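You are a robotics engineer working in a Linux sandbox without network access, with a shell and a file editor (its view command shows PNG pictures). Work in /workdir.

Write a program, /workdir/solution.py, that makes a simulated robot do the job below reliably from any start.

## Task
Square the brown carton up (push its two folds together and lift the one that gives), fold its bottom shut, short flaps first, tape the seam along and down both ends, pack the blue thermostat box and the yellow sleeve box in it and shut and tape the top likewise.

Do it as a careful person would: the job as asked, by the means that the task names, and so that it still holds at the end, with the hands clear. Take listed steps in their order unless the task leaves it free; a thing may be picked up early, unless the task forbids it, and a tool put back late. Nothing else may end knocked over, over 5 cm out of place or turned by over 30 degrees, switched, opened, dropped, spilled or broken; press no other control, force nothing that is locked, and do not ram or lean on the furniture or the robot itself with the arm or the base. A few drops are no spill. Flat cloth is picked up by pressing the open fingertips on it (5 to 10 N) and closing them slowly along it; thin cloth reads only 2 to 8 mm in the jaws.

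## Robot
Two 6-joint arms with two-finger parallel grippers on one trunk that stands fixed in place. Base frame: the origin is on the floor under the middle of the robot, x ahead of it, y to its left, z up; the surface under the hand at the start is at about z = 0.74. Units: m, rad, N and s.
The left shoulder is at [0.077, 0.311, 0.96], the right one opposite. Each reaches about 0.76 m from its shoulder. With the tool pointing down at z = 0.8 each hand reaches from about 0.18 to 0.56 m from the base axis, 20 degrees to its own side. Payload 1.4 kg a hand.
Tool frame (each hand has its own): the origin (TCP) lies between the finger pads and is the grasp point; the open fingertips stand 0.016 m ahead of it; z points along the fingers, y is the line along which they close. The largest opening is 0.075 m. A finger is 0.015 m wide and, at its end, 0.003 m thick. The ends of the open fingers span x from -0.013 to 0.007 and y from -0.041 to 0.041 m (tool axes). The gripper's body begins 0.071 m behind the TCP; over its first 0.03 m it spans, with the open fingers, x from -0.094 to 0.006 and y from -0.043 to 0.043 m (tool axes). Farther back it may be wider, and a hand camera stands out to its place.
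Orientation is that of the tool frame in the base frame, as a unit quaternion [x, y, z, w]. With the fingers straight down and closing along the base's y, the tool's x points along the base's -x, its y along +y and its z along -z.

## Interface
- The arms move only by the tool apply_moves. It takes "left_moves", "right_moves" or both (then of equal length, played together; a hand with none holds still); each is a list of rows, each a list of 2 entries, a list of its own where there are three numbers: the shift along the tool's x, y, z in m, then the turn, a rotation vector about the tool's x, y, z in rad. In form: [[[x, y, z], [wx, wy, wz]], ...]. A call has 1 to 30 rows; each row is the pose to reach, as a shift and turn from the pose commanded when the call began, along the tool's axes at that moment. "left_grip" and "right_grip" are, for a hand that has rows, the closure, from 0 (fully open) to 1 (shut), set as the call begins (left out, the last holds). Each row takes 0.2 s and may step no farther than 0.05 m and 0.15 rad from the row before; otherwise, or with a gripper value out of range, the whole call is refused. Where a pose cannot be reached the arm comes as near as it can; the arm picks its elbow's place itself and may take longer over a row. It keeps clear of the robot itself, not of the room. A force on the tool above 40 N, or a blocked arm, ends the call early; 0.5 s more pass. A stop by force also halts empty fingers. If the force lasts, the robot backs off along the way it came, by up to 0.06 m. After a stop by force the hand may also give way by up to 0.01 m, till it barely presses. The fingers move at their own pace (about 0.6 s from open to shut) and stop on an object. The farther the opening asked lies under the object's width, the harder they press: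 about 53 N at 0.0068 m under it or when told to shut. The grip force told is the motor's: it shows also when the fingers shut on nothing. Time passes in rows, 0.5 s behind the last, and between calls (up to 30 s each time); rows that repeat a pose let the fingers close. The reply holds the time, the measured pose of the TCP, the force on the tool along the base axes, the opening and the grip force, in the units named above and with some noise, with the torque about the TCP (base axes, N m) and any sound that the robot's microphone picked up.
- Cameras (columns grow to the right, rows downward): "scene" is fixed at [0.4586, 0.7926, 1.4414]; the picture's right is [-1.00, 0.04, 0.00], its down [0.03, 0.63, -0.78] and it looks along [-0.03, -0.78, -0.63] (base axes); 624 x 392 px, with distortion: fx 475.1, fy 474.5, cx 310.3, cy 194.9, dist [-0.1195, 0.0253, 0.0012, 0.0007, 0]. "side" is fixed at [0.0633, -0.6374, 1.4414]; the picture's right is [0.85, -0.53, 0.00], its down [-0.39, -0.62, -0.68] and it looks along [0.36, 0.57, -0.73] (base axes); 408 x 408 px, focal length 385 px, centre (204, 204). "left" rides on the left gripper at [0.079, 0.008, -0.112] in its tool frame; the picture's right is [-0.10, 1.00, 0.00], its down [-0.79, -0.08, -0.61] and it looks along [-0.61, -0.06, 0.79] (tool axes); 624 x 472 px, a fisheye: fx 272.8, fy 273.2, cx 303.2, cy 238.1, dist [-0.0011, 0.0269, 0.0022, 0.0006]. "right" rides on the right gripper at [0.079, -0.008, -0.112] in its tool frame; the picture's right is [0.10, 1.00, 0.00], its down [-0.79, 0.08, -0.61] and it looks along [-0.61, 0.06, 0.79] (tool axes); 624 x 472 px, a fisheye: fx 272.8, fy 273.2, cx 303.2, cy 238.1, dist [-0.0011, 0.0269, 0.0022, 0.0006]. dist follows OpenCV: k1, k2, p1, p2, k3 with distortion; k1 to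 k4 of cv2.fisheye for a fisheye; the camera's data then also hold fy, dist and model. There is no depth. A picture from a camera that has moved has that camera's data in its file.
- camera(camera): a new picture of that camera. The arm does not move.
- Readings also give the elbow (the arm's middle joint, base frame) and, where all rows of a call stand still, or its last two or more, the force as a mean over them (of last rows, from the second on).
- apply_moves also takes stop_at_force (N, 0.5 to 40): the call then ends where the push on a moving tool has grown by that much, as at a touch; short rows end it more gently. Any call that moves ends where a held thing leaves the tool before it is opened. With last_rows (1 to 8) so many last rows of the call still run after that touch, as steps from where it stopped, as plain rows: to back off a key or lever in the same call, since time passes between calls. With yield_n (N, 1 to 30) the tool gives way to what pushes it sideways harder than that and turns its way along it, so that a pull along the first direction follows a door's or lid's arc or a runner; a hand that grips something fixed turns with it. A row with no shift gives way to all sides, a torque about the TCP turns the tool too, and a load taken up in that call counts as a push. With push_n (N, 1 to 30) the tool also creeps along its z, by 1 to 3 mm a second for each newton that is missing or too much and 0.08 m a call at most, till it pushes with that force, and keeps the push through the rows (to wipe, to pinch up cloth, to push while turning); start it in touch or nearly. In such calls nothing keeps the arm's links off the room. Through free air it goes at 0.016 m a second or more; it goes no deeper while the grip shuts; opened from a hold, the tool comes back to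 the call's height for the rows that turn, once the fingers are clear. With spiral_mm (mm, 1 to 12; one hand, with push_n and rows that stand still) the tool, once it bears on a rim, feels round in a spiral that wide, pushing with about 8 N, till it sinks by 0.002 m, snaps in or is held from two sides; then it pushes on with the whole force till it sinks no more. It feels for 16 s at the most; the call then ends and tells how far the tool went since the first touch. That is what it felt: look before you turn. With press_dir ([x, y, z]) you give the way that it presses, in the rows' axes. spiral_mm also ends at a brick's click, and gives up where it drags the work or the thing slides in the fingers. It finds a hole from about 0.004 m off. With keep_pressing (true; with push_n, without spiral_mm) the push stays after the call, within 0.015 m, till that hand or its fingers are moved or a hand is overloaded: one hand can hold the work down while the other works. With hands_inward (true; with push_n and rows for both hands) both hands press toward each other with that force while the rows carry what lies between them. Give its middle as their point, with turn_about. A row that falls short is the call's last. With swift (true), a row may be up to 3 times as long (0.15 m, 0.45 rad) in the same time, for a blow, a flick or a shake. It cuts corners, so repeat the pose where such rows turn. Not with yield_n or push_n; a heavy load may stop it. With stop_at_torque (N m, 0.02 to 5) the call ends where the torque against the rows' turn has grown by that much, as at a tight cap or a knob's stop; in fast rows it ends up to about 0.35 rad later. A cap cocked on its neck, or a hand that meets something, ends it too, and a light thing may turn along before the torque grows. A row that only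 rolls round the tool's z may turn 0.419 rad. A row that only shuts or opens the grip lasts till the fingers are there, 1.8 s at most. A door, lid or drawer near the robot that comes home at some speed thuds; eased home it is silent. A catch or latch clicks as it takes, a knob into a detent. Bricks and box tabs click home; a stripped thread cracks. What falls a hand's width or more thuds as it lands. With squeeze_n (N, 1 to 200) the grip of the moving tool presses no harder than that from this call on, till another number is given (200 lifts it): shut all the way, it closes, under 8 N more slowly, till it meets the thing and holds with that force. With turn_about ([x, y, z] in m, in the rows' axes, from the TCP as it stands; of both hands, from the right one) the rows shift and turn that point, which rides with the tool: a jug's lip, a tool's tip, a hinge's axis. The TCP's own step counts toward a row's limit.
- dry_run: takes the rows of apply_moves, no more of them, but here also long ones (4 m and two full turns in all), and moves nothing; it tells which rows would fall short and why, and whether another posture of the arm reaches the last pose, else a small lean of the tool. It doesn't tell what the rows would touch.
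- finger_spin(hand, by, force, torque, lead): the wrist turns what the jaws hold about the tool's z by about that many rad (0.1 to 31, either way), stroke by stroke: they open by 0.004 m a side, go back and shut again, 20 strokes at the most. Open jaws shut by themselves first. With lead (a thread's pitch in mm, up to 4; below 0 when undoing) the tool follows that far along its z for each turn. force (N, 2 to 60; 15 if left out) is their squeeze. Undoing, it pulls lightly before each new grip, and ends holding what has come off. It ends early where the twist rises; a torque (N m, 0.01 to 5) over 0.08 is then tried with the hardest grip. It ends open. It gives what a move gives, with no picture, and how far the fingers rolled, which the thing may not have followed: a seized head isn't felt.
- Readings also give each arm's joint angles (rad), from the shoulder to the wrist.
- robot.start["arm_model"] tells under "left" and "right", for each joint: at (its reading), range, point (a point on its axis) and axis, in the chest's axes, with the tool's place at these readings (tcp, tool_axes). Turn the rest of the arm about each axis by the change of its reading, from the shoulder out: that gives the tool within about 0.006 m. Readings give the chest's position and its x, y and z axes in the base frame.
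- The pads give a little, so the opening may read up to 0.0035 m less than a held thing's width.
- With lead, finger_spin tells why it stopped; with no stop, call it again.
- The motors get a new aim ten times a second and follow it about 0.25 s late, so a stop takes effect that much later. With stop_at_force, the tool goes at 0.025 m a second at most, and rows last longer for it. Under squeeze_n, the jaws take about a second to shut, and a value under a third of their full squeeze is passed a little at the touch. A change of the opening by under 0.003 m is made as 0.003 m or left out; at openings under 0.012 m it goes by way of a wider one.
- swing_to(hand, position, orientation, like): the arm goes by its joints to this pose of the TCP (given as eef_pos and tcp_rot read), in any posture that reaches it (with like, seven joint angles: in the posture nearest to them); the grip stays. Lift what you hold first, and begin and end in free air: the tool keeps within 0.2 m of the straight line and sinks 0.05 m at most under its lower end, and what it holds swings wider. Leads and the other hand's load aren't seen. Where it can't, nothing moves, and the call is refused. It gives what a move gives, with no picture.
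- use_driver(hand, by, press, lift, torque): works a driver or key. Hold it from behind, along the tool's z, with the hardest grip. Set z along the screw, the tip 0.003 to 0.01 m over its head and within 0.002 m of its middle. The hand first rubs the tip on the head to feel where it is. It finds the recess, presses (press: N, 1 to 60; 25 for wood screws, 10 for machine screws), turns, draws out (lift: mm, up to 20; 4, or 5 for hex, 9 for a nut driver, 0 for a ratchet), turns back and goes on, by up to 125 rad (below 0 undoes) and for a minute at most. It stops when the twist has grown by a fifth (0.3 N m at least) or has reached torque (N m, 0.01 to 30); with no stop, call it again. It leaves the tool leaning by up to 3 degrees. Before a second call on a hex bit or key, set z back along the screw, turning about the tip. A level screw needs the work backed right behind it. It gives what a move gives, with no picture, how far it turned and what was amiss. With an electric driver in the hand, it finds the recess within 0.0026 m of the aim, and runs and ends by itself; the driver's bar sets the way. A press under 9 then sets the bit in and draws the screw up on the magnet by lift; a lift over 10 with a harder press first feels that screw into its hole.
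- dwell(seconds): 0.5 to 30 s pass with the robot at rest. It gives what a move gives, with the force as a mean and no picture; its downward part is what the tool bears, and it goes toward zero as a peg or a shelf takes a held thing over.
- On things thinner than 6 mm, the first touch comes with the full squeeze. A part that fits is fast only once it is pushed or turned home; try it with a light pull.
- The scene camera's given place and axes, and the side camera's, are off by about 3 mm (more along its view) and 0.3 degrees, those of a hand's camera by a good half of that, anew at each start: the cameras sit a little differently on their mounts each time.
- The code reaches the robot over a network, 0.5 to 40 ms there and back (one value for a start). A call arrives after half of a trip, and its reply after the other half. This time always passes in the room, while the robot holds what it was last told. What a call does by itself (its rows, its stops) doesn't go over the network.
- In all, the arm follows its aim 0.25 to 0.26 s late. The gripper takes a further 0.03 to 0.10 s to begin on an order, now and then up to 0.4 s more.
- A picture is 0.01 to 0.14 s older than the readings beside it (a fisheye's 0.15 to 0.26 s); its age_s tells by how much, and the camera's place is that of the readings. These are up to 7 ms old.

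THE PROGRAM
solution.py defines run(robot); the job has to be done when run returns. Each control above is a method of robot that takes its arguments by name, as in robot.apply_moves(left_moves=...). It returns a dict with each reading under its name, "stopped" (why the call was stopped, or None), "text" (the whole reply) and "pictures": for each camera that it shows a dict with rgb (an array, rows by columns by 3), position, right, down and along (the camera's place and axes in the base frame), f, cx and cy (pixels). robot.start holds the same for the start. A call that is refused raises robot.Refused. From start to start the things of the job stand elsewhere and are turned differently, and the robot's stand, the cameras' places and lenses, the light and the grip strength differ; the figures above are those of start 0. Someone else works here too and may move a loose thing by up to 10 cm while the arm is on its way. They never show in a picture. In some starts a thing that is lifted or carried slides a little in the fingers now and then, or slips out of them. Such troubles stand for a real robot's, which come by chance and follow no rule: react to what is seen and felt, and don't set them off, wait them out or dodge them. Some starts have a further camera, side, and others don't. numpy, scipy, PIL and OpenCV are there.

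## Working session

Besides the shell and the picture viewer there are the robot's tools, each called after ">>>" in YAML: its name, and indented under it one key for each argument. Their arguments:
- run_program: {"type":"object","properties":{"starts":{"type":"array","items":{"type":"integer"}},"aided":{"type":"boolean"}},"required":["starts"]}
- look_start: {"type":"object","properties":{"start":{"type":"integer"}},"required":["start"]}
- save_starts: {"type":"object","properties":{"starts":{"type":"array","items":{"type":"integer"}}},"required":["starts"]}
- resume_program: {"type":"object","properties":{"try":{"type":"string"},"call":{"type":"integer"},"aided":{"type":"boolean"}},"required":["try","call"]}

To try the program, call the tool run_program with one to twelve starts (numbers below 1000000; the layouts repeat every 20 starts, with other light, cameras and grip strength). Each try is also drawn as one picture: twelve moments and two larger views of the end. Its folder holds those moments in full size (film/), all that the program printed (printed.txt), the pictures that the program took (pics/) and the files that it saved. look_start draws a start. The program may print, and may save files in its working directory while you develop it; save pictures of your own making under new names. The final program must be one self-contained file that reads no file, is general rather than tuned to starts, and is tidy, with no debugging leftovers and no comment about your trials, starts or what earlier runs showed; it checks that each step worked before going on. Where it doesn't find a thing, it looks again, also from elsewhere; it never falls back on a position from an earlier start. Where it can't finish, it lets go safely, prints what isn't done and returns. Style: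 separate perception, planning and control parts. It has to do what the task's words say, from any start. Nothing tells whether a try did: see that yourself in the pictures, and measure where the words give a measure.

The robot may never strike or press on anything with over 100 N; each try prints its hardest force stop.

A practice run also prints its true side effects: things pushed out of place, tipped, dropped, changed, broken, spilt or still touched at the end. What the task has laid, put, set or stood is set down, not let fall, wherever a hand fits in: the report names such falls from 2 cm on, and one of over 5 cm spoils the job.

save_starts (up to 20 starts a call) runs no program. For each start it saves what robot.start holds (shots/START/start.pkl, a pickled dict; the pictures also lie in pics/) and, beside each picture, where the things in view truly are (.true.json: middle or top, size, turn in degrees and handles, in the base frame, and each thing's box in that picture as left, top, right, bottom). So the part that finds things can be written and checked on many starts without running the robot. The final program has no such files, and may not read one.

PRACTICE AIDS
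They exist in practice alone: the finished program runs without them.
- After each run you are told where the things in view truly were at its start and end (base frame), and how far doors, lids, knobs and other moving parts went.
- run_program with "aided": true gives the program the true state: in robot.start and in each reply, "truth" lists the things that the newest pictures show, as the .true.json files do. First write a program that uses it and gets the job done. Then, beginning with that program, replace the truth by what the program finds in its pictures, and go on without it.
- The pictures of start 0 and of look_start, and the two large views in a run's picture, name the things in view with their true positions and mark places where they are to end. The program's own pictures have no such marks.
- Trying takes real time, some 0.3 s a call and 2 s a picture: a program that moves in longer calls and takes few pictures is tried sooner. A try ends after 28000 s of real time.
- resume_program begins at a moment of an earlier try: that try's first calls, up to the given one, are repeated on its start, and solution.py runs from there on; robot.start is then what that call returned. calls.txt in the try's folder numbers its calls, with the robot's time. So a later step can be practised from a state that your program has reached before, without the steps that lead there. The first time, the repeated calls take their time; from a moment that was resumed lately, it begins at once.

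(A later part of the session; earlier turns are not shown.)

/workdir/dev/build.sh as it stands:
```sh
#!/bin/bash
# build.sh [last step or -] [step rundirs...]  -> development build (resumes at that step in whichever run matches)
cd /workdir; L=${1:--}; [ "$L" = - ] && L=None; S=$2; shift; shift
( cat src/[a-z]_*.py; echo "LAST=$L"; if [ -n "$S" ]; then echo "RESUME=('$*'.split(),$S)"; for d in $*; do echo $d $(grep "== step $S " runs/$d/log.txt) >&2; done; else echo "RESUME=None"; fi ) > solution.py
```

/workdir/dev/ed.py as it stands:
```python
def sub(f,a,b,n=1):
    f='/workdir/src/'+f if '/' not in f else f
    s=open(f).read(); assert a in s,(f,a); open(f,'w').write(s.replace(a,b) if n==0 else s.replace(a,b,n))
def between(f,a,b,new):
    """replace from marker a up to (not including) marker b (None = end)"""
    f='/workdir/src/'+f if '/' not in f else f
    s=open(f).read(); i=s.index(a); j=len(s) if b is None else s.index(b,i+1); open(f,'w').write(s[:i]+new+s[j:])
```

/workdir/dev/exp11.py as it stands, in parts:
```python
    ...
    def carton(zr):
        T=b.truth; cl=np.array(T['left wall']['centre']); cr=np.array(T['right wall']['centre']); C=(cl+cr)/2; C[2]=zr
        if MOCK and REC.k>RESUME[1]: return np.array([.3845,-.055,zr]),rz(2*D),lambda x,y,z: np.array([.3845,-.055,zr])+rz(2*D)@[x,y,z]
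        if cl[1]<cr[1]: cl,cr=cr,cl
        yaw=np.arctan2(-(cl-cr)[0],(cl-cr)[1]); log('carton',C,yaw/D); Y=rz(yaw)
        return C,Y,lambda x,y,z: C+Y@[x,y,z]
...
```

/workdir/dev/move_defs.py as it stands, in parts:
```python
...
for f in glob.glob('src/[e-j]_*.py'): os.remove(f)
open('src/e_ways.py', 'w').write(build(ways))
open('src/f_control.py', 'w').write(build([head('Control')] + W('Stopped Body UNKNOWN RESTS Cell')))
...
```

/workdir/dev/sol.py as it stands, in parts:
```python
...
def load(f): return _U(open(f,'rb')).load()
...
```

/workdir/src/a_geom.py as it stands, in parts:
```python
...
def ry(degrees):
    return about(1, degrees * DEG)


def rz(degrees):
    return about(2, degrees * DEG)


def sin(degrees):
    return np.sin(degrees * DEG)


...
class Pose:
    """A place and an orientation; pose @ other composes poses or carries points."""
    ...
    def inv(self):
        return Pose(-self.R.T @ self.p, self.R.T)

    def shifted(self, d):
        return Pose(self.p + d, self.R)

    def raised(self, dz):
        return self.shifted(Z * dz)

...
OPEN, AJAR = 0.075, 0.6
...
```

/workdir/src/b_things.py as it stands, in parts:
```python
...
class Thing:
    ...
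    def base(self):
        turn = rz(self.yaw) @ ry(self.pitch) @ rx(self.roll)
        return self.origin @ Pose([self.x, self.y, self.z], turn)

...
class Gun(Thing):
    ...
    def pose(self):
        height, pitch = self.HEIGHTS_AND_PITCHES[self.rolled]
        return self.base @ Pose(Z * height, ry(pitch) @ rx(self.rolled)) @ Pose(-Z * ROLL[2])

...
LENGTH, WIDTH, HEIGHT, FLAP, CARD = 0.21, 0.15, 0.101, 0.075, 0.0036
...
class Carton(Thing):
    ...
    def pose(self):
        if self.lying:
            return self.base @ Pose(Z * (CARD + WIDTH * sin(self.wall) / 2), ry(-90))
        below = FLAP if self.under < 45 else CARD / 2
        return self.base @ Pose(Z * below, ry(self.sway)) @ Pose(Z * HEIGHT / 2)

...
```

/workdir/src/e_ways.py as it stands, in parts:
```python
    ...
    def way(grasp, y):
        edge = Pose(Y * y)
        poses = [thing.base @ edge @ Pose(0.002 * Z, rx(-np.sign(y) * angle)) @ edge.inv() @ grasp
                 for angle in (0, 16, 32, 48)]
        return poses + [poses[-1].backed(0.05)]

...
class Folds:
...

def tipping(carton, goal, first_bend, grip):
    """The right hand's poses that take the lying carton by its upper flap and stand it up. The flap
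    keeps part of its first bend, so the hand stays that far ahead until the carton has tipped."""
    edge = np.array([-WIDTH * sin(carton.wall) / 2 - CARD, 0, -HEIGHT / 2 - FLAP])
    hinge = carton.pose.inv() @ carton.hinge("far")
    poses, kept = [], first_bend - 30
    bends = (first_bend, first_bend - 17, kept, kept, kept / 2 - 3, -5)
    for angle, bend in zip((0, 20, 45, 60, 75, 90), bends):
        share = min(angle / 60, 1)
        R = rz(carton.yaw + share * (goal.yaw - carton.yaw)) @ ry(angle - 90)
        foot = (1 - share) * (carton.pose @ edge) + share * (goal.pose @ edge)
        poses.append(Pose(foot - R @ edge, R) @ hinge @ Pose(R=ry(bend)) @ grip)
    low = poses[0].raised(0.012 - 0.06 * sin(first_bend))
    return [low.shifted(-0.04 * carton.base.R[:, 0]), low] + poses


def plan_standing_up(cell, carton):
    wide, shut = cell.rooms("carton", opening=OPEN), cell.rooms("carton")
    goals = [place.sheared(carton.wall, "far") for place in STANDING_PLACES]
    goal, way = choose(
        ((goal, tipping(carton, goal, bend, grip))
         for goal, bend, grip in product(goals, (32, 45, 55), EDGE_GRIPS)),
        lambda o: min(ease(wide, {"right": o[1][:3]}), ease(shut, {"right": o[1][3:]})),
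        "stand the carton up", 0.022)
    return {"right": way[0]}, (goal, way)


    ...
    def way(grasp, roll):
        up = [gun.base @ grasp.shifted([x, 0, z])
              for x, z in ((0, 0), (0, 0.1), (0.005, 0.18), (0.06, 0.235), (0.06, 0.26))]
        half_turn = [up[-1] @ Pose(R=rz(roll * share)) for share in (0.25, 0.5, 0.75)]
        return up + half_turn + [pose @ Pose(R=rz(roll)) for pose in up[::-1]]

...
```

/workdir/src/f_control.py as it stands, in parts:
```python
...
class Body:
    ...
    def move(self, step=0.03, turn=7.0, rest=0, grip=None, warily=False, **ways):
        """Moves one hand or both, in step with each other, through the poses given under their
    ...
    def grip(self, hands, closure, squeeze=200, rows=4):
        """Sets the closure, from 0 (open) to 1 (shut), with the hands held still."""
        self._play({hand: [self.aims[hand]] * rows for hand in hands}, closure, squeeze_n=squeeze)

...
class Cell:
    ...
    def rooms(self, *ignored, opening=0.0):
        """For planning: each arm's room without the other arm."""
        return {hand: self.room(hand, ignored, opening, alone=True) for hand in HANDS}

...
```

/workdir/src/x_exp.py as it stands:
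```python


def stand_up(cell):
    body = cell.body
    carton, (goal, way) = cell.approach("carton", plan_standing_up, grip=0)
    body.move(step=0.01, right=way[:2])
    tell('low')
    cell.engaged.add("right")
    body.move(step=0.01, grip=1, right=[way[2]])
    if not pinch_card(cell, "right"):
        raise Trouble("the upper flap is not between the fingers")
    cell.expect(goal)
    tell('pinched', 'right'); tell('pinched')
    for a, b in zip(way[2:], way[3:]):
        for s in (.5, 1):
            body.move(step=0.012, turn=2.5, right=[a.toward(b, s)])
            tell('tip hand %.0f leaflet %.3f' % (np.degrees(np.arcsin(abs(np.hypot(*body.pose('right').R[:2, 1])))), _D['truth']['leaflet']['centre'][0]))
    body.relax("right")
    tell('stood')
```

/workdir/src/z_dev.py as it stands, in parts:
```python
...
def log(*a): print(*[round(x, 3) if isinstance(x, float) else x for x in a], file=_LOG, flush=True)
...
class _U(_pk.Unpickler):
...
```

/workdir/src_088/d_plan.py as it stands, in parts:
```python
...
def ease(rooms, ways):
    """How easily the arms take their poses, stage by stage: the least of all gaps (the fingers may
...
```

```bash
cd /workdir && for d in runs/109* runs/110*; do sed -n '1,/stood/p' $d/log.txt | grep -v choose | sed 's/t=[0-9]* r //' | awk '/^ \[/{printf "%s ", $0; next}{print}' | cut -c1-200; done
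```

```text
== step 6 stand_bottom_up at call 116 t=0 real=1
 [117] [ 0.225 -0.145  0.894] e[-1. -0. -1.] 0.5d F[0. 2. 1.] w0.075 # [119] fit1 carton q=0.90 sc53/54 ri76/90 x=0.350 y=-0.146 yaw=0 wall=67 sd2.7  n[-2  2  0] f[-2  4  0] l[-1  3  0] r[-4  3  0] | 
 [120] [ 0.263 -0.144  0.894] e[-1. -2. -1.] 0.4d F[-3. -1. -1.] w0.075 T [121] low [0.353, -0.119, 0.742] -89.0 0 lw=66 rw=66
 [122] [ 0.265 -0.142  0.932] e[ 0. -1. -1.] 0.2d F[-3. -0. -3.] w0.058  [123] [ 0.271 -0.14   0.938] e[7. 1. 6.] 1.8d F[-1. -1.  2.] w0.003 T [124] pinched [0.361, -0.092, 0.748] -91.0 6 bbf=-45 ftf=
T [125] pinched [0.361, -0.092, 0.748] -91.0 6 bbf=-45 ftf=5 lw=54 rw=54
 [126] [ 0.267 -0.13   0.964] e[5. 1. 5.] 2.0d F[ 0. -1. -4.] w0.003 T [127] tip hand 55 leaflet 0.588 [0.333, -0.08, 0.768] -90.0 15 bbf=-38 ftf=4 lw=54 rw=54
 [128] [ 0.264 -0.121  0.989] e[ 4. -0.  3.] 1.2d F[-2. -1. -2.] w0.003 T [129] tip hand 57 leaflet 0.588 [0.302, -0.071, 0.787] -88.0 24 bbf=-31 ftf=4 lw=55 rw=55
 [130] [ 0.276 -0.101  1.007] e[5. 0. 3.] 1.8d F[-3. -2. -3.] w0.003 T [131] tip hand 62 leaflet 0.588 [0.291, -0.059, 0.8] -86.0 29 bbf=-31 ftf=4 lw=57 rw=57
 [132] [ 0.285 -0.082  1.025] e[4. 0. 2.] 1.1d F[-4. -2. -3.] w0.003 T [133] tip hand 69 leaflet 0.588 [0.266, -0.046, 0.817] -84.0 39 bbf=-29 ftf=4 lw=59 rw=59
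 [134] [ 0.303 -0.065  1.03 ] e[10.  2.  7.] 3.5d F[-3. -3.  4.] w0.003 T [135] tip hand 74 leaflet 0.588 [0.269, -0.047, 0.818] -83.0 42 bbf=-31 ftf=8 lw=66 rw=66
 [136] [ 0.322 -0.048  1.036] e[18.  3. 11.] 5.7d F[-2. -4. 13.] w0.003 T [137] tip hand 79 leaflet 0.588 [0.273, -0.047, 0.822] -83.0 44 bbf=-33 ftf=8 lw=71 rw=71
 [138] [ 0.362 -0.041  1.033] e[31.  6. 16.] 9.3d F[-1. -4. 14.] w0.003 T [139] tip hand 76 leaflet 0.588 [0.293, -0.044, 0.84] -82.0 57 bbf=-15 ftf=9 lw=72 rw=72
 [140] [ 0.395 -0.035  1.025] e[35.  8. 17.] 10.3d F[ 0. -3. 11.] w0.003 T [141] tip hand 74 leaflet 0.588 [0.309, -0.042, 0.85] -82.0 66 bbf=-5 ftf=10 lw=73 rw=73
 [142] [ 0.389 -0.034  0.994] e[4. 5. 3.] 1.8d F[-4. -2.  0.] w0.003 T [143] tip hand 83 leaflet 0.588 [0.255, -0.033, 0.866] -81.0 89 bbf=6 ftf=3 lw=67 rw=67
 [144] [ 0.418 -0.029  0.987] e[ 8.  5. 11.] 3.3d F[-4. -1.  8.] w0.003 T [145] tip hand 82 leaflet 0.588 [0.279, -0.038, 0.883] -81.0 97 bbf=16 btf=6 lw=70 rbf=-3 rw=70
 [146] [ 0.417 -0.029  0.99 ] e[-1. -0.  3.] 0.3d F[4. 1. 5.] w0.003 T [147] stood [0.277, -0.039, 0.883] -81.0 97 bbf=16 btf=6 lw=71 rbf=-3 rw=71
== step 6 stand_bottom_up at call 131 t=0 real=143
 [132] [ 0.226 -0.106  0.894] e[-1.  0. -0.] 0.6d F[1. 1. 2.] w0.075 # [134] fit1 carton q=0.91 sc47/52 ri80/88 x=0.351 y=-0.112 yaw=-2 wall=67 sd2.7  n[0 1 0] f[-1  3  1] l[0 2 0] r[-2  2  1] | lw=66
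 [135] [ 0.266 -0.105  0.894] e[-1. -1. -1.] 0.6d F[-2. -2. -0.] w0.075 T [136] low [0.353, -0.084, 0.742] -91.0 0 lw=66 rw=66
 [137] [ 0.266 -0.105  0.931] e[-0. -1. -1.] 0.2d F[ 0.  3. -0.] w0.054  [138] [ 0.27  -0.108  0.935] e[ 4. -3.  3.] 1.9d F[-1. -2. -0.] w0.005 T [139] pinched [0.372, -0.071, 0.758] -94.0 10 bbf=-16 
T [140] pinched [0.372, -0.071, 0.758] -94.0 10 bbf=-16 ftf=5 lw=56 rw=56
 [141] [ 0.271 -0.104  0.963] e[ 7. -3.  3.] 2.7d F[-1. -1. -2.] w0.004 T [142] tip hand 54 leaflet 0.598 [0.343, -0.051, 0.78] -92.0 20 bbf=-16 ftf=5 lw=50 rw=50
 [143] [ 0.267 -0.097  0.991] e[6. 0. 5.] 2.4d F[-2. -3. -2.] w0.003 T [144] tip hand 56 leaflet 0.598 [0.304, -0.031, 0.807] -91.0 34 bbf=-14 ftf=5 lw=44 rw=44
 [145] [ 0.278 -0.085  1.008] e[7. 1. 4.] 2.3d F[-3. -2. -2.] w0.003 T [146] tip hand 62 leaflet 0.598 [0.286, -0.017, 0.823] -88.0 43 bbf=-13 ftf=5 lw=43 rw=43
 [147] [ 0.286 -0.072  1.025] e[5. 3. 3.] 1.3d F[-2. -2. -4.] w0.002 T [148] tip hand 69 leaflet 0.598 [0.247, -0.009, 0.844] -85.0 57 bbf=-8 ftf=4 lw=45 rw=45
 [149] [ 0.3   -0.06   1.027] e[8. 2. 3.] 2.7d F[-2. -2. -1.] w0.002 T [150] tip hand 75 leaflet 0.598 [0.243, -0.001, 0.851] -84.0 63 bbf=-8 ftf=5 lw=44 rw=44
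 [151] [ 0.305 -0.05   1.024] e[1. 1. 0.] 0.6d F[-5. -4. -4.] w0.002 T [152] tip hand 85 leaflet 0.598 [0.183, -0.04, 0.864] -81.0 80 bbf=-4 lw=62 rw=62
 [153] [ 0.331 -0.046  1.015] e[-2.  1. -0.] 0.7d F[-5. -3. -3.] w0.002 T [154] tip hand 85 leaflet 0.598 [0.199, -0.04, 0.866] -81.0 85 lw=64 rw=64
 [155] [ 0.356 -0.044  1.007] e[-4. -1.  0.] 1.2d F[-5. -4. -3.] w0.002 T [156] tip hand 85 leaflet 0.598 [0.217, -0.041, 0.866] -82.0 88 lw=65 rw=65
 [157] [ 0.385 -0.038  0.998] e[-0.  0.  7.] 1.0d F[-3. -2. 10.] w0.002 T [158] tip hand 84 leaflet 0.598 [0.241, -0.045, 0.878] -82.0 95 bbf=10 btf=7 lw=68 rw=68
 [159] [ 0.421 -0.032  0.987] e[11.  3. 10.] 3.6d F[-2. -2.  9.] w0.002 T [160] tip hand 81 leaflet 0.598 [0.275, -0.049, 0.899] -82.0 107 bbf=23 btf=11 lw=73 rbf=-4 rw=73
 [161] [ 0.421 -0.032  0.989] e[-0.  0.  2.] 0.4d F[-4. -3.  1.] w0.002 T [162] stood [0.273, -0.05, 0.9] -82.0 107 bbf=23 btf=9 lw=73 rbf=-4 rw=73
```

```bash
cd /workdir && python - <<'E'
exec(open('dev/ed.py').read())
sub('x_exp.py','''    body.move(step=0.01, right=way[:2])
''','''    body.grip(["right"], 0, rows=1)
    body.move(step=0.01, right=way[:2])
''')
sub('x_exp.py','body.move(step=0.01, grip=1, right=[way[2]])','body.move(step=0.02, grip=1, right=[way[2]])')
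E
dev/build.sh 7 6 105_start4004 102_start3024 094_start2024 102_start3026 2>/dev/null
cat > dev/su <<'E'
#!/bin/bash
for d in $*; do echo $d; sed -n '/== step 6/,/stood/p' $d/log.txt | grep -v -E "choose|^#|^==" | sed 's/t=[0-9]* r //; s/^ \[[0-9]*\] \[[^]]*\]/ /; s/T \[[0-9]*\]//; s/ rw=[0-9]*//' | awk '/^  e/{printf "%s ", $0; next}{print}' | cut -c1-220; done
E
chmod +x dev/su
```

```text
(no output)
```

>>> resume_program:
  try: "102_start3024"
  call: 130
  aided: true

```text
start 3024: the program ran to its end; ended at 262 s after 67 calls; force stops 0; side effects: none; picture: runs/111_start3024/film.png
truly, at the start (base frame, m): brown carton middle [0.314, -0.172, 0.742], turned -84.0 degrees; blue thermostat box middle [0.305, 0.028, 0.76], turned -161.0 degrees; brown carton inside top [0.27, -0.177, 0.818], turned -84.0 degrees; yellow sleeve box middle [0.371, 0.174, 0.76], turned 172.0 degrees; brown carton left wall middle [0.311, -0.142, 0.748], turned to 2.0 degrees (shut 90.0, open 0.0); brown carton left top flap middle [0.396, -0.133, 0.748], turned to 0.0 degrees (shut 90.0, open 0.0); brown carton front top flap middle [0.403, -0.163, 0.742], turned to 0.0 degrees (shut 90.0, open 0.0); brown carton back wall middle [0.33, -0.321, 0.751], turned to 178.0 degrees (shut 90.0, open 0.0); brown carton left bottom flap middle [0.227, -0.151, 0.748], turned to 0.0 degrees (shut 90.0, open 0.0); brown carton front bottom flap middle [0.226, -0.181, 0.742], turned to 0.0 degrees (shut 90.0, open 0.0); brown carton back top flap middle [0.418, -0.312, 0.751], turned to 0.0 degrees (shut 90.0, open 0.0); brown carton right wall middle [0.333, -0.351, 0.744], turned to 2.0 degrees (shut 90.0, open 0.0); brown carton back bottom flap middle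 [0.241, -0.33, 0.751], turned to 0.0 degrees (shut 90.0, open 0.0); brown carton right top flap middle [0.417, -0.342, 0.744], turned to -0.0 degrees (shut 90.0, open 0.0); brown carton right bottom flap middle [0.248, -0.36, 0.744], turned to -0.0 degrees (shut 90.0, open 0.0); leaflet middle [0.586, -0.114, 0.873], turned -89.0 degrees
truly, at the end (base frame, m): brown carton middle [0.259, -0.075, 0.866], turned -81.0 degrees; blue thermostat box middle [0.495, 0.203, 0.76], turned -180.0 degrees; brown carton inside top [0.335, -0.063, 0.911], turned -81.0 degrees; yellow sleeve box middle [0.334, 0.205, 0.76], turned -180.0 degrees; brown carton left bottom flap middle [0.319, 0.035, 0.951], turned to -1.5 degrees (shut 90.0, open 0.0); brown carton left wall middle [0.319, 0.034, 0.866], turned to 83.0 degrees (shut 90.0, open 0.0); brown carton back bottom flap middle [0.411, -0.068, 0.955], turned to 1.5 degrees (shut 90.0, open 0.0); brown carton left top flap middle [0.319, 0.035, 0.782], turned to -1.4 degrees (shut 90.0, open 0.0); brown carton right bottom flap middle [0.353, -0.178, 0.951], turned to -1.5 degrees (shut 90.0, open 0.0); brown carton front bottom flap middle [0.259, -0.075, 0.955], turned to 0.4 degrees (shut 90.0, open 0.0); brown carton back wall middle [0.412, -0.068, 0.866], turned to 97.0 degrees (shut 90.0, open 0.0); brown carton front top flap middle [0.26, -0.075, 0.778], turned to 1.1 degrees (shut 90.0, open 0.0); brown carton right wall middle [0.353, -0.177, 0.866], turned to 83.0 degrees (shut 90.0, open 0.0); brown carton back top flap middle [0.412, -0.068, 0.778], turned to 1.3 degrees (shut 90.0, open 0.0); leaflet middle [0.593, -0.114, 0.873], turned -91.0 degrees; brown carton right top flap middle [0.353, -0.177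, 0.782], turned to 0.4 degrees (shut 90.0, open 0.0)
truly, parts that move: brown carton left wall turns from 90 (shut) to 0 (open) degrees: 2 at the start, 2 to 112.8 on the way, 83 at the end; brown carton left top flap turns from 90 (shut) to 0 (open) degrees: 0 at the start, -1.5 to 0.4 on the way, -1.4 at the end; brown carton front top flap turns from 90 (shut) to 0 (open) degrees: 0 at the start, 0 to 10.1 on the way, 1.1 at the end; brown carton back wall turns from 90 (shut) to 0 (open) degrees: 178 at the start, 67.3 to 178 on the way, 97 at the end; brown carton left bottom flap turns from 90 (shut) to 0 (open) degrees: 0 at the start, -3.4 to 0 on the way, -1.5 at the end; brown carton front bottom flap turns from 90 (shut) to 0 (open) degrees: 0 at the start, 0 to 0.4 on the way, 0.4 at the end; brown carton back top flap turns from 90 (shut) to 0 (open) degrees: 0 at the start, 0 to 5.9 on the way, 1.3 at the end; brown carton right wall turns from 90 (shut) to 0 (open) degrees: 2 at the start, 2 to 112.8 on the way, 83 at the end
```

```bash
cd /workdir && dev/su runs/111*; dev/sheet runs/111* 0 175 right
```

```text
runs/111_start3024
  e[-1.  0. -1.] 0.7d F[1. 1. 2.] w0.075   e[-1.  0. -1.] 0.7d F[-1.  1.  1.] w0.075   e[-1. -2. -1.] 0.6d F[-2. -2. -0.] w0.075  low [0.353, -0.084, 0.742] -91.0 0 lw=66
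  e[ 4. -1.  3.] 1.6d F[ 1.  1. -1.] w0.003   e[ 4. -1.  3.] 1.6d F[ 0.  0. -2.] w0.003  pinched [0.357, -0.058, 0.748] -93.0 5 bbf=-47 ftf=4 lw=54
 pinched [0.357, -0.058, 0.748] -93.0 5 bbf=-47 ftf=4 lw=54
  e[3. 1. 2.] 1.6d F[ 1.  0. -3.] w0.003  tip hand 55 leaflet 0.593 [0.331, -0.051, 0.767] -91.0 14 bbf=-40 ftf=4 lw=54
  e[3. 1. 1.] 0.9d F[ 0. -0. -2.] w0.003  tip hand 57 leaflet 0.593 [0.299, -0.048, 0.786] -89.0 23 bbf=-33 ftf=4 lw=56
  e[2. 1. 2.] 1.3d F[-1. -2. -3.] w0.003  tip hand 63 leaflet 0.593 [0.284, -0.046, 0.798] -87.0 29 bbf=-33 ftf=4 lw=60
  e[ 2. -1.  1.] 0.9d F[-3. -2. -4.] w0.003  tip hand 69 leaflet 0.593 [0.262, -0.043, 0.815] -84.0 38 bbf=-31 ftf=4 lw=61
  e[7. 1. 4.] 2.2d F[-4. -4.  0.] w0.003  tip hand 76 leaflet 0.593 [0.263, -0.043, 0.816] -84.0 40 bbf=-34 ftf=8 lw=65
  e[8. 0. 6.] 3.2d F[-4. -6.  9.] w0.003  tip hand 82 leaflet 0.593 [0.266, -0.044, 0.816] -83.0 40 bbf=-40 ftf=7 lw=69
  e[15. -0. 13.] 5.3d F[-2. -6. 19.] w0.003  tip hand 80 leaflet 0.593 [0.281, -0.042, 0.832] -82.0 51 bbf=-27 ftf=8 lw=69
  e[32.  5. 16.] 9.3d F[ 2. -4. 14.] w0.003  tip hand 75 leaflet 0.593 [0.304, -0.039, 0.848] -82.0 64 bbf=-9 ftf=10 lw=71
  e[6. 4. 2.] 2.0d F[-5. -4. -1.] w0.003  tip hand 83 leaflet 0.593 [0.257, -0.033, 0.866] -81.0 88 bbf=6 lw=67
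  e[5. 3. 9.] 2.7d F[-4. -1. 11.] w0.003  tip hand 82 leaflet 0.593 [0.274, -0.037, 0.879] -81.0 96 bbf=14 btf=6 lw=70
  e[2. 1. 2.] 0.5d F[-1.  0.  3.] w0.003  stood [0.275, -0.038, 0.881] -81.0 96 bbf=15 btf=6 lw=70
3
```

View /workdir/v/a.png

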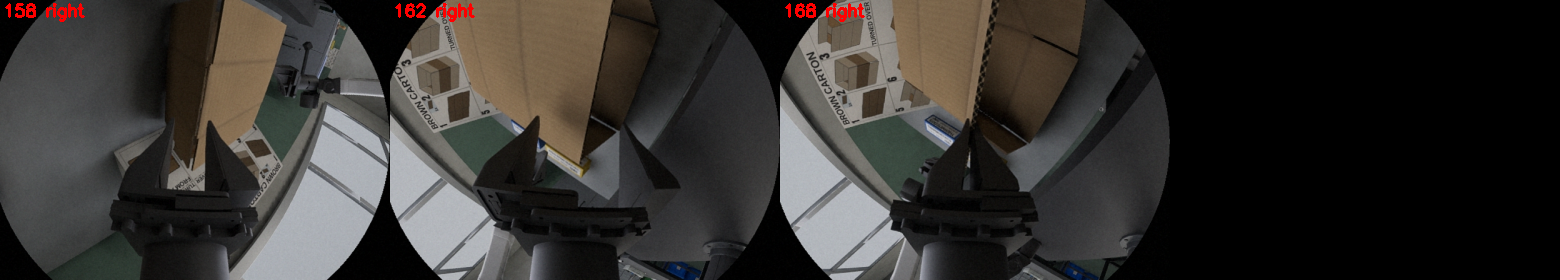

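>>> resume_program:
  try: "102_start3026"
  call: 112
  aided: true

```text
start 3026: the program ran to its end; ended at 222 s after 50 calls; force stops 0; side effects: none; picture: runs/112_start3026/film.png
truly, at the start (base frame, m): brown carton middle [0.445, -0.155, 0.742], turned -90.0 degrees; blue thermostat box middle [0.519, 0.013, 0.76], turned -16.0 degrees; brown carton inside top [0.4, -0.155, 0.818], turned -90.0 degrees; yellow sleeve box middle [0.487, 0.176, 0.76], turned 1.0 degrees; brown carton left bottom flap middle [0.36, -0.125, 0.748], turned to 0.0 degrees (shut 90.0, open 0.0); brown carton front bottom flap middle [0.356, -0.155, 0.742], turned to 0.0 degrees (shut 90.0, open 0.0); brown carton left wall middle [0.445, -0.125, 0.748], turned to 2.0 degrees (shut 90.0, open 0.0); brown carton back bottom flap middle [0.356, -0.305, 0.751], turned to 0.0 degrees (shut 90.0, open 0.0); brown carton back wall middle [0.445, -0.305, 0.751], turned to 178.0 degrees (shut 90.0, open 0.0); brown carton right bottom flap middle [0.36, -0.335, 0.744], turned to -0.0 degrees (shut 90.0, open 0.0); brown carton left top flap middle [0.53, -0.125, 0.748], turned to 0.0 degrees (shut 90.0, open 0.0); brown carton front top flap middle [0.534, -0.155, 0.742], turned to 0.0 degrees (shut 90.0, open 0.0); brown carton right wall middle [0.445, -0.335, 0.744], turned to 2.0 degrees (shut 90.0, open 0.0); brown carton back top flap middle [0.534, -0.305, 0.751], turned to 0.0 degrees (shut 90.0, open 0.0)
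truly, at the end (base frame, m): brown carton middle [0.273, -0.097, 0.866], turned -79.0 degrees; blue thermostat box middle [0.329, 0.203, 0.76], turned 0.0 degrees; brown carton inside top [0.348, -0.083, 0.911], turned -79.0 degrees; yellow sleeve box middle [0.494, 0.203, 0.76], turned 1.0 degrees; brown carton back bottom flap middle [0.423, -0.068, 0.955], turned to 1.1 degrees (shut 90.0, open 0.0); brown carton left wall middle [0.329, 0.023, 0.866], turned to 90.2 degrees (shut 90.0, open 0.0); brown carton left bottom flap middle [0.329, 0.023, 0.951], turned to 0.0 degrees (shut 90.0, open 0.0); brown carton left top flap middle [0.328, 0.024, 0.782], turned to -1.5 degrees (shut 90.0, open 0.0); brown carton right bottom flap middle [0.368, -0.188, 0.951], turned to -0.3 degrees (shut 90.0, open 0.0); brown carton front bottom flap middle [0.273, -0.097, 0.955], turned to 0.1 degrees (shut 90.0, open 0.0); brown carton back wall middle [0.424, -0.068, 0.866], turned to 89.8 degrees (shut 90.0, open 0.0); brown carton right wall middle [0.368, -0.187, 0.866], turned to 90.2 degrees (shut 90.0, open 0.0); brown carton front top flap middle [0.274, -0.097, 0.778], turned to 1.2 degrees (shut 90.0, open 0.0); brown carton back top flap middle [0.424, -0.068, 0.778], turned to 0.5 degrees (shut 90.0, open 0.0); brown carton right top flap middle [0.368, -0.187, 0.782], turned to 0.7 degrees (shut 90.0, open 0.0)
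truly, parts that move: brown carton left bottom flap turns from 90 (shut) to 0 (open) degrees: 0 at the start, 0 to 0 on the way, 0 at the end; brown carton front bottom flap turns from 90 (shut) to 0 (open) degrees: 0 at the start, 0 to 0.1 on the way, 0.1 at the end; brown carton left wall turns from 90 (shut) to 0 (open) degrees: 2 at the start, 2 to 132.2 on the way, 90.2 at the end; brown carton back bottom flap turns from 90 (shut) to 0 (open) degrees: 0 at the start, -23.7 to 6.8 on the way, 1.1 at the end; brown carton back wall turns from 90 (shut) to 0 (open) degrees: 178 at the start, 47.8 to 178 on the way, 89.8 at the end; brown carton right bottom flap turns from 90 (shut) to 0 (open) degrees: -0 at the start, -0.3 to -0 on the way, -0.3 at the end; brown carton left top flap turns from 90 (shut) to 0 (open) degrees: 0 at the start, -1.5 to 0 on the way, -1.5 at the end; brown carton front top flap turns from 90 (shut) to 0 (open) degrees: 0 at the start, 0 to 11.7 on the way, 1.2 at the end
```

```bash
cd /workdir && dev/su runs/112*; grep -n -i -E "plate|STAND\b|TRUNK|COLUMN" src/a_geom.py src/d_plan.py src/b_things.py | head
```

```text
runs/112_start3026
  e[-1. -0.  0.] 0.4d F[-0. -4.  0.] w0.075   e[ 0.  1. -1.] 0.3d F[-0.  1.  0.] w0.075   e[ 0.  1. -1.] 0.3d F[-1.  0.  0.] w0.075   e[-1. -3. -1.] 0.5d F[-3. -4.  2.] w0.075  low [0.457, -0.086, 0.742] -107.0 0 lw=66
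  e[ 2. -1.  3.] 1.2d F[-0. -2. -1.] w0.003   e[ 2. -2.  3.] 1.4d F[-0. -2. -1.] w0.003  pinched [0.456, -0.075, 0.749] -109.0 6 bbf=-23 ftf=4 lw=60
 pinched [0.456, -0.075, 0.749] -109.0 6 bbf=-23 ftf=4 lw=60
  e[3. 1. 3.] 1.0d F[ 4.  3. -2.] w0.003  tip hand 33 leaflet 0.819 [0.41, -0.064, 0.77] -104.0 15 bbf=-16 ftf=4 lw=60
  e[ 1.  1. -0.] 0.5d F[ 2.  2. -2.] w0.003  tip hand 35 leaflet 0.819 [0.361, -0.071, 0.785] -100.0 22 bbf=-12 ftf=3 lw=64
  e[ 1. -0. -1.] 0.5d F[ 0. -1. -3.] w0.003  tip hand 41 leaflet 0.819 [0.326, -0.066, 0.798] -94.0 28 bbf=-12 ftf=3 lw=67
  e[-0. -0. -2.] 0.5d F[0. 3. 1.] w0.003  tip hand 47 leaflet 0.819 [0.282, -0.065, 0.814] -88.0 36 bbf=-11 lw=70
  e[3. 2. 3.] 1.5d F[-3. -2. -3.] w0.003  tip hand 53 leaflet 0.819 [0.268, -0.052, 0.822] -86.0 40 bbf=-12 lw=70
  e[6. 3. 4.] 2.0d F[-2. -2. -2.] w0.003  tip hand 60 leaflet 0.819 [0.249, -0.04, 0.828] -82.0 46 bbf=-14 ftf=3 lw=70
  e[10.  5.  8.] 3.6d F[-3. -3.  2.] w0.003  tip hand 64 leaflet 0.819 [0.262, -0.038, 0.839] -82.0 56 bbf=-7 ftf=8 lw=70
  e[14.  6. 10.] 4.8d F[-2. -3.  3.] w0.003  tip hand 68 leaflet 0.819 [0.277, -0.036, 0.849] -82.0 65 ftf=9 lw=71
  e[21.  8. 13.] 6.2d F[-2. -3.  4.] w0.003  tip hand 73 leaflet 0.819 [0.294, -0.034, 0.857] -82.0 75 bbf=3 ftf=12 lw=71
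  e[3. 4. 4.] 1.4d F[-7. -4. -0.] w0.003  tip hand 84 leaflet 0.819 [0.274, -0.033, 0.866] -81.0 90 bbf=7 lw=69
  e[-0.  1.  1.] 0.1d F[-3. -2. -1.] w0.003  stood [0.274, -0.033, 0.866] -81.0 90 bbf=6 lw=69
src/a_geom.py:85:    return np.column_stack([x, np.cross(z, x), z])
src/b_things.py:108:    plate unless a fall has left it 'rolled' onto an edge or onto its other side."""
```

```bash
cd /workdir && python - <<'E'
exec(open('dev/ed.py').read())
s=open('src/e_ways.py').read()
a=s.index('def tipping('); b=s.index('def plan_standing_up')
s=s[:a]+'''def tipping(carton, goal, first_bend, grip):
    """The right hand's poses that take the lying carton by its upper flap and stand it up. That
    flap keeps part of its first bend, so the hand turns ahead by as much. The flap that the carton
    tips over must not drag on the table, or it is bent."""
    edge = np.array([-WIDTH * sin(carton.wall) / 2 - CARD, 0, -HEIGHT / 2 - FLAP])
    hinge, kept, poses = carton.pose.inv() @ carton.hinge("far"), first_bend - 19, []
    for angle, bend, lift in ((0, first_bend, 0), (20, kept + 2, 0), (45, kept, 0.012),
                              (60, min(kept, 30), 0.012), (75, kept / 3, 0.006), (90, -5, 0)):
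        share = min(angle / 60, 1)
        R = rz(carton.yaw + share * (goal.yaw - carton.yaw)) @ ry(angle - 90)
        foot = (1 - share) * (carton.pose @ edge) + share * (goal.pose @ edge) + lift * Z
        poses.append(Pose(foot - R @ edge, R) @ hinge @ Pose(R=ry(bend)) @ grip)
    low = poses[0].raised(0.012 - 0.06 * sin(first_bend))
    return [low.shifted(-0.04 * carton.base.R[:, 0]), low] + poses


'''+s[b:]
open('src/e_ways.py','w').write(s)
E
cd /tmp/mock && cat > t.py <<'E'
import glob,os,sys
exec(''.join(open(f).read() for f in sorted(glob.glob('/workdir/src/[a-z]_*.py'))))
for d in sorted(glob.glob('/workdir/runs/105*')+glob.glob('/workdir/runs/102*')+glob.glob('/workdir/runs/094*')):
    cell,k,T=_U(open('%s/step6.pkl'%d,'rb')).load()
    c=cell.things['carton']; o=d[-13:]+' %.3f %.3f %.0f %.0f'%(c.x,c.y,c.yaw,c.wall)
    wide, shut = cell.rooms("carton", opening=OPEN), cell.rooms("carton")
    _,(goal,w)=plan_standing_up(cell,c)
    print(o,'b=%.0f'%np.degrees(np.arcsin(np.hypot(*w[2].R[:2,1]))),'z',w[-1].R[:,2],np.array([ease(shut,{'right':[p]}) for p in w]))
E
python t.py; cd /workdir; dev/build.sh 7 6 105_start4004 102_start3024 094_start2024 102_start3026 2>/dev/null
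```

```text
094_start2012 0.404 -0.116 -17 64 b=45 z [-0.004  0.506 -0.863] [0.044 0.045 0.052 0.06  0.067 0.038 0.046 0.048]
094_start2013 0.428 -0.105 -10 63 b=32 z [-0.004  0.506 -0.863] [0.027 0.029 0.032 0.039 0.089 0.063 0.055 0.046]
094_start2014 0.444 -0.155 -16 65 b=32 z [-0.004  0.506 -0.863] [0.024 0.028 0.032 0.036 0.082 0.055 0.045 0.035]
094_start2015 0.445 -0.126 -16 65 b=32 z [-0.004  0.506 -0.863] [0.036 0.038 0.041 0.042 0.091 0.064 0.056 0.047]
094_start2016 0.442 -0.118 -16 65 b=32 z [-0.004  0.506 -0.863] [0.035 0.036 0.04  0.041 0.088 0.062 0.054 0.046]
094_start2017 0.452 -0.121 -16 67 b=32 z [-0.004  0.506 -0.863] [0.04  0.042 0.045 0.044 0.09  0.064 0.057 0.049]
094_start2018 0.417 -0.143 -2 63 b=55 z [-0.05   0.708 -0.704] [0.026 0.038 0.048 0.065 0.049 0.034 0.04  0.048]
094_start2019 0.440 -0.117 -17 66 b=32 z [-0.004  0.506 -0.863] [0.035 0.034 0.038 0.041 0.085 0.062 0.056 0.05 ]
094_start2024 0.354 -0.147 0 66 b=55 z [-0.004  0.506 -0.863] [0.021 0.026 0.039 0.065 0.041 0.024 0.032 0.042]
094_start2027 0.444 -0.118 -15 64 b=32 z [-0.004  0.506 -0.863] [0.034 0.036 0.039 0.041 0.09  0.063 0.055 0.047]
094_start2032 0.405 -0.117 -17 64 b=45 z [-0.004  0.506 -0.863] [0.044 0.045 0.052 0.059 0.067 0.038 0.046 0.048]
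094_start2037 0.444 -0.106 -16 64 b=32 z [-0.004  0.506 -0.863] [0.044 0.044 0.047 0.046 0.091 0.065 0.057 0.049]
102_start3023 0.448 -0.130 -18 66 b=32 z [-0.004  0.506 -0.863] [0.038 0.04  0.043 0.043 0.089 0.063 0.054 0.046]
102_start3024 0.352 -0.114 -1 66 b=55 z [-0.004  0.506 -0.863] [0.027 0.033 0.044 0.068 0.043 0.025 0.032 0.043]
102_start3025 0.430 -0.119 -17 65 b=32 z [-0.004  0.506 -0.863] [0.04  0.039 0.043 0.044 0.089 0.063 0.055 0.047]
102_start3026 0.449 -0.115 -17 66 b=32 z [-0.004  0.506 -0.863] [0.042 0.044 0.047 0.045 0.087 0.06  0.052 0.042]
102_start3027 0.445 -0.113 -15 66 b=32 z [-0.004  0.506 -0.863] [0.037 0.039 0.042 0.043 0.089 0.062 0.055 0.047]
102_start3028 0.450 -0.115 -15 67 b=32 z [-0.004  0.506 -0.863] [0.04  0.042 0.046 0.045 0.09  0.063 0.055 0.046]
102_start3029 0.453 -0.109 -17 64 b=32 z [-0.004  0.506 -0.863] [0.044 0.045 0.047 0.045 0.09  0.064 0.057 0.049]
102_start3030 0.434 -0.129 -18 64 b=32 z [-0.004  0.506 -0.863] [0.034 0.033 0.037 0.04  0.088 0.063 0.056 0.049]
102_start3031 0.443 -0.109 -14 67 b=32 z [-0.004  0.506 -0.863] [0.037 0.041 0.044 0.045 0.082 0.054 0.044 0.034]
102_start3032 0.402 -0.114 -18 64 b=45 z [-0.004  0.506 -0.863] [0.047 0.046 0.053 0.06  0.066 0.038 0.045 0.047]
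102_start3033 0.422 -0.108 -9 66 b=32 z [ 0.043  0.269 -0.962] [0.044 0.05  0.053 0.059 0.069 0.044 0.037 0.028]
102_start3034 0.444 -0.136 -16 66 b=32 z [-0.004  0.506 -0.863] [0.031 0.035 0.038 0.039 0.083 0.055 0.045 0.035]
105_start4004 0.351 -0.147 1 66 b=55 z [-0.004  0.506 -0.863] [0.019 0.025 0.038 0.064 0.042 0.024 0.032 0.042]
```

>>> resume_program:
  try: "102_start3026"
  call: 112
  aided: true

```text
start 3026: the program ran to its end; ended at 223 s after 50 calls; force stops 0; side effects: none; picture: runs/113_start3026/film.png
truly, at the start (base frame, m): brown carton middle [0.445, -0.155, 0.742], turned -90.0 degrees; blue thermostat box middle [0.519, 0.013, 0.76], turned -16.0 degrees; brown carton inside top [0.4, -0.155, 0.818], turned -90.0 degrees; yellow sleeve box middle [0.487, 0.176, 0.76], turned 1.0 degrees; brown carton left bottom flap middle [0.36, -0.125, 0.748], turned to 0.0 degrees (shut 90.0, open 0.0); brown carton front bottom flap middle [0.356, -0.155, 0.742], turned to 0.0 degrees (shut 90.0, open 0.0); brown carton left wall middle [0.445, -0.125, 0.748], turned to 2.0 degrees (shut 90.0, open 0.0); brown carton back bottom flap middle [0.356, -0.305, 0.751], turned to 0.0 degrees (shut 90.0, open 0.0); brown carton back wall middle [0.445, -0.305, 0.751], turned to 178.0 degrees (shut 90.0, open 0.0); brown carton right bottom flap middle [0.36, -0.335, 0.744], turned to -0.0 degrees (shut 90.0, open 0.0); brown carton left top flap middle [0.53, -0.125, 0.748], turned to 0.0 degrees (shut 90.0, open 0.0); brown carton front top flap middle [0.534, -0.155, 0.742], turned to 0.0 degrees (shut 90.0, open 0.0); brown carton right wall middle [0.445, -0.335, 0.744], turned to 2.0 degrees (shut 90.0, open 0.0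); brown carton back top flap middle [0.534, -0.305, 0.751], turned to 0.0 degrees (shut 90.0, open 0.0)
truly, at the end (base frame, m): brown carton middle [0.268, -0.102, 0.866], turned -79.0 degrees; blue thermostat box middle [0.329, 0.203, 0.76], turned 0.0 degrees; brown carton inside top [0.343, -0.087, 0.911], turned -79.0 degrees; yellow sleeve box middle [0.494, 0.203, 0.76], turned 1.0 degrees; brown carton back bottom flap middle [0.419, -0.071, 0.955], turned to 0.1 degrees (shut 90.0, open 0.0); brown carton left wall middle [0.323, 0.018, 0.866], turned to 90.4 degrees (shut 90.0, open 0.0); brown carton left bottom flap middle [0.323, 0.018, 0.951], turned to 0.0 degrees (shut 90.0, open 0.0); brown carton left top flap middle [0.323, 0.018, 0.782], turned to 0.0 degrees (shut 90.0, open 0.0); brown carton right bottom flap middle [0.364, -0.192, 0.951], turned to 0.0 degrees (shut 90.0, open 0.0); brown carton front bottom flap middle [0.268, -0.102, 0.955], turned to 0.1 degrees (shut 90.0, open 0.0); brown carton back wall middle [0.419, -0.071, 0.866], turned to 89.6 degrees (shut 90.0, open 0.0); brown carton right wall middle [0.364, -0.192, 0.866], turned to 90.4 degrees (shut 90.0, open 0.0); brown carton front top flap middle [0.269, -0.102, 0.778], turned to 0.9 degrees (shut 90.0, open 0.0); brown carton back top flap middle [0.418, -0.071, 0.778], turned to 0.9 degrees (shut 90.0, open 0.0); brown carton right top flap middle [0.364, -0.191, 0.782], turned to 0.9 degrees (shut 90.0, open 0.0)
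truly, parts that move: brown carton left bottom flap turns from 90 (shut) to 0 (open) degrees: 0 at the start, 0 to 0 on the way, 0 at the end; brown carton front bottom flap turns from 90 (shut) to 0 (open) degrees: 0 at the start, 0 to 0.1 on the way, 0.1 at the end; brown carton left wall turns from 90 (shut) to 0 (open) degrees: 2 at the start, 2 to 94.4 on the way, 90.4 at the end; brown carton back bottom flap turns from 90 (shut) to 0 (open) degrees: 0 at the start, -23.7 to 6.6 on the way, 0.1 at the end; brown carton back wall turns from 90 (shut) to 0 (open) degrees: 178 at the start, 85.6 to 178 on the way, 89.6 at the end; brown carton right bottom flap turns from 90 (shut) to 0 (open) degrees: -0 at the start, -0 to -0 on the way, 0 at the end; brown carton left top flap turns from 90 (shut) to 0 (open) degrees: 0 at the start, 0 to 0 on the way, 0 at the end; brown carton front top flap turns from 90 (shut) to 0 (open) degrees: 0 at the start, 0 to 4.1 on the way, 0.9 at the end
```

>>> resume_program:
  try: "102_start3024"
  call: 130
  aided: true

```text
start 3024: the program ran to its end; ended at 262 s after 67 calls; force stops 0; side effects: none; picture: runs/114_start3024/film.png
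truly, at the start (base frame, m): brown carton middle [0.314, -0.172, 0.742], turned -84.0 degrees; blue thermostat box middle [0.305, 0.028, 0.76], turned -161.0 degrees; brown carton inside top [0.27, -0.177, 0.818], turned -84.0 degrees; yellow sleeve box middle [0.371, 0.174, 0.76], turned 172.0 degrees; brown carton left wall middle [0.311, -0.142, 0.748], turned to 2.0 degrees (shut 90.0, open 0.0); brown carton left top flap middle [0.396, -0.133, 0.748], turned to 0.0 degrees (shut 90.0, open 0.0); brown carton front top flap middle [0.403, -0.163, 0.742], turned to 0.0 degrees (shut 90.0, open 0.0); brown carton back wall middle [0.33, -0.321, 0.751], turned to 178.0 degrees (shut 90.0, open 0.0); brown carton left bottom flap middle [0.227, -0.151, 0.748], turned to 0.0 degrees (shut 90.0, open 0.0); brown carton front bottom flap middle [0.226, -0.181, 0.742], turned to 0.0 degrees (shut 90.0, open 0.0); brown carton back top flap middle [0.418, -0.312, 0.751], turned to 0.0 degrees (shut 90.0, open 0.0); brown carton right wall middle [0.333, -0.351, 0.744], turned to 2.0 degrees (shut 90.0, open 0.0); brown carton back bottom flap middle [0.241, -0.33, 0.751], turned to 0.0 degrees (shut 90.0, open 0.0); brown carton right top flap middle [0.417, -0.342, 0.744], turned to -0.0 degrees (shut 90.0, open 0.0); brown carton right bottom flap middle [0.248, -0.36, 0.744], turned to -0.0 degrees (shut 90.0, open 0.0); leaflet middle [0.586, -0.114, 0.873], turned -89.0 degrees
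truly, at the end (base frame, m): brown carton middle [0.266, -0.073, 0.866], turned -81.0 degrees; blue thermostat box middle [0.495, 0.203, 0.76], turned -180.0 degrees; brown carton inside top [0.342, -0.062, 0.911], turned -81.0 degrees; yellow sleeve box middle [0.334, 0.205, 0.76], turned -180.0 degrees; brown carton back bottom flap middle [0.418, -0.068, 0.955], turned to 2.1 degrees (shut 90.0, open 0.0); brown carton left wall middle [0.327, 0.035, 0.866], turned to 83.4 degrees (shut 90.0, open 0.0); brown carton left bottom flap middle [0.327, 0.036, 0.951], turned to -1.5 degrees (shut 90.0, open 0.0); brown carton left top flap middle [0.327, 0.036, 0.782], turned to -0.5 degrees (shut 90.0, open 0.0); brown carton right bottom flap middle [0.358, -0.177, 0.951], turned to -1.3 degrees (shut 90.0, open 0.0); brown carton front bottom flap middle [0.266, -0.073, 0.955], turned to 0.4 degrees (shut 90.0, open 0.0); brown carton back wall middle [0.419, -0.068, 0.866], turned to 96.6 degrees (shut 90.0, open 0.0); brown carton right wall middle [0.358, -0.176, 0.866], turned to 83.4 degrees (shut 90.0, open 0.0); brown carton front top flap middle [0.266, -0.073, 0.778], turned to 1.0 degrees (shut 90.0, open 0.0); brown carton back top flap middle [0.418, -0.068, 0.778], turned to 1.2 degrees (shut 90.0, open 0.0); leaflet middle [0.594, -0.115, 0.873], turned -91.0 degrees; brown carton right top flap middle [0.358, -0.176, 0.782], turned to 0.6 degrees (shut 90.0, open 0.0)
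truly, parts that move: brown carton left wall turns from 90 (shut) to 0 (open) degrees: 2 at the start, 2 to 113.7 on the way, 83.4 at the end; brown carton left top flap turns from 90 (shut) to 0 (open) degrees: 0 at the start, -0.5 to 0.4 on the way, -0.5 at the end; brown carton front top flap turns from 90 (shut) to 0 (open) degrees: 0 at the start, 0 to 5.2 on the way, 1 at the end; brown carton back wall turns from 90 (shut) to 0 (open) degrees: 178 at the start, 66.3 to 178 on the way, 96.6 at the end; brown carton left bottom flap turns from 90 (shut) to 0 (open) degrees: 0 at the start, -1.8 to 0 on the way, -1.5 at the end; brown carton front bottom flap turns from 90 (shut) to 0 (open) degrees: 0 at the start, 0 to 0.4 on the way, 0.4 at the end; brown carton back top flap turns from 90 (shut) to 0 (open) degrees: 0 at the start, 0 to 5.2 on the way, 1.2 at the end; brown carton right wall turns from 90 (shut) to 0 (open) degrees: 2 at the start, 2 to 113.7 on the way, 83.4 at the end
```

```bash
cd /workdir && dev/su runs/113* runs/114*
```

```text
runs/113_start3026
  e[-0.  0.  1.] 0.4d F[-1. -1.  2.] w0.075   e[ 0.  0. -1.] 0.5d F[-0. -1.  2.] w0.075   e[ 0.  0. -1.] 0.5d F[ 0. -1.  2.] w0.075   e[-0. -3. -0.] 0.5d F[-2. -2.  1.] w0.075  low [0.457, -0.086, 0.742] -107.0 0 lw=66
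  e[ 2. -2.  2.] 1.3d F[ 1.  0. -1.] w0.003   e[ 2. -2.  2.] 1.4d F[ 2. -0. -2.] w0.003  pinched [0.457, -0.075, 0.749] -109.0 6 bbf=-24 ftf=4 lw=59
 pinched [0.457, -0.075, 0.749] -109.0 6 bbf=-24 ftf=4 lw=59
  e[2. 1. 2.] 1.0d F[ 2.  4. -1.] w0.003  tip hand 33 leaflet 0.819 [0.411, -0.064, 0.769] -104.0 15 bbf=-17 ftf=4 lw=59
  e[0. 1. 0.] 0.5d F[3. 4. 0.] w0.003  tip hand 35 leaflet 0.819 [0.362, -0.07, 0.785] -99.0 22 bbf=-12 ftf=3 lw=64
  e[2. 1. 1.] 0.7d F[-1.  0. -4.] w0.003  tip hand 46 leaflet 0.819 [0.316, -0.06, 0.808] -94.0 33 bbf=-12 ftf=3 lw=65
  e[-1. -0. -3.] 0.3d F[-1.  1. -2.] w0.003  tip hand 58 leaflet 0.819 [0.256, -0.069, 0.832] -88.0 46 bbf=-11 lw=70
  e[ 1.  1. -0.] 0.7d F[-2. -2. -4.] w0.003  tip hand 65 leaflet 0.819 [0.232, -0.061, 0.843] -85.0 54 bbf=-11 lw=71
  e[-1. -0. -1.] 0.7d F[-3. -2. -4.] w0.003  tip hand 73 leaflet 0.819 [0.206, -0.056, 0.855] -82.0 61 bbf=-11 lw=71
  e[-1. -0. -1.] 0.5d F[-5. -3. -4.] w0.003  tip hand 76 leaflet 0.819 [0.217, -0.053, 0.859] -82.0 70 bbf=-6 lw=71
  e[-3. -0. -1.] 0.7d F[-5. -2. -3.] w0.003  tip hand 80 leaflet 0.819 [0.232, -0.051, 0.863] -82.0 77 lw=72
  e[-0.  0.  1.] 0.6d F[-5. -2. -2.] w0.003  tip hand 82 leaflet 0.819 [0.249, -0.048, 0.866] -81.0 85 bbf=3 lw=72
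  e[-1.  1.  5.] 0.9d F[-6. -4.  5.] w0.003  tip hand 85 leaflet 0.819 [0.268, -0.047, 0.868] -81.0 91 bbf=7 btf=4 lw=72
  e[-1.  0.  2.] 0.3d F[-5. -2. -1.] w0.003  stood [0.268, -0.047, 0.866] -81.0 90 bbf=5 lw=73
runs/114_start3024
  e[-1. -0. -2.] 0.8d F[2. 2. 2.] w0.075   e[-1. -0. -2.] 0.8d F[1. 2. 1.] w0.075   e[-1. -2. -2.] 0.6d F[-2. -2. -1.] w0.075  low [0.352, -0.084, 0.742] -91.0 0 lw=66
  e[5. 1. 5.] 2.0d F[2. 1. 0.] w0.003   e[5. 1. 5.] 2.0d F[ 1.  1. -2.] w0.003  pinched [0.355, -0.057, 0.752] -94.0 7 bbf=-44 ftf=4 lw=52
 pinched [0.355, -0.057, 0.752] -94.0 7 bbf=-44 ftf=4 lw=52
  e[4. 2. 4.] 1.7d F[-2. -1. -2.] w0.003  tip hand 55 leaflet 0.594 [0.325, -0.048, 0.772] -92.0 16 bbf=-38 ftf=4 lw=52
  e[3. 2. 2.] 1.3d F[-3. -1. -2.] w0.003  tip hand 57 leaflet 0.594 [0.296, -0.047, 0.79] -90.0 25 bbf=-31 ftf=4 lw=54
  e[5. 1. 3.] 1.8d F[-4. -1. -3.] w0.003  tip hand 68 leaflet 0.594 [0.272, -0.039, 0.813] -88.0 36 bbf=-31 ftf=4 lw=55
  e[2. 1. 0.] 0.7d F[-4. -2. -4.] w0.003  tip hand 80 leaflet 0.594 [0.222, -0.05, 0.843] -84.0 53 bbf=-26 lw=62
  e[4. 2. 2.] 1.1d F[-4. -2. -3.] w0.003  tip hand 84 leaflet 0.594 [0.217, -0.045, 0.848] -83.0 58 bbf=-26 ftf=3 lw=64
  e[3. 2. 0.] 1.1d F[-4. -3. -3.] w0.003  tip hand 89 leaflet 0.594 [0.209, -0.042, 0.853] -81.0 62 bbf=-26 ftf=3 lw=65
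  e[1. 2. 3.] 0.8d F[-3. -2.  0.] w0.003  tip hand 88 leaflet 0.594 [0.221, -0.04, 0.858] -82.0 70 bbf=-17 ftf=4 lw=66
  e[1. 3. 2.] 1.3d F[-5. -2. -1.] w0.003  tip hand 87 leaflet 0.594 [0.236, -0.04, 0.862] -82.0 77 bbf=-9 ftf=5 lw=68
  e[3. 5. 4.] 1.4d F[-3. -2. -1.] w0.003  tip hand 85 leaflet 0.594 [0.254, -0.037, 0.866] -82.0 86 ftf=5 lw=69
  e[ 4.  4. 10.] 2.2d F[ 2.  1. 14.] w0.003  tip hand 83 leaflet 0.594 [0.275, -0.034, 0.872] -82.0 93 bbf=10 btf=5 lw=69
  e[ 0. -1.  1.] 0.4d F[4. 3. 5.] w0.003  stood [0.275, -0.034, 0.872] -82.0 93 bbf=10 btf=5 lw=69
```

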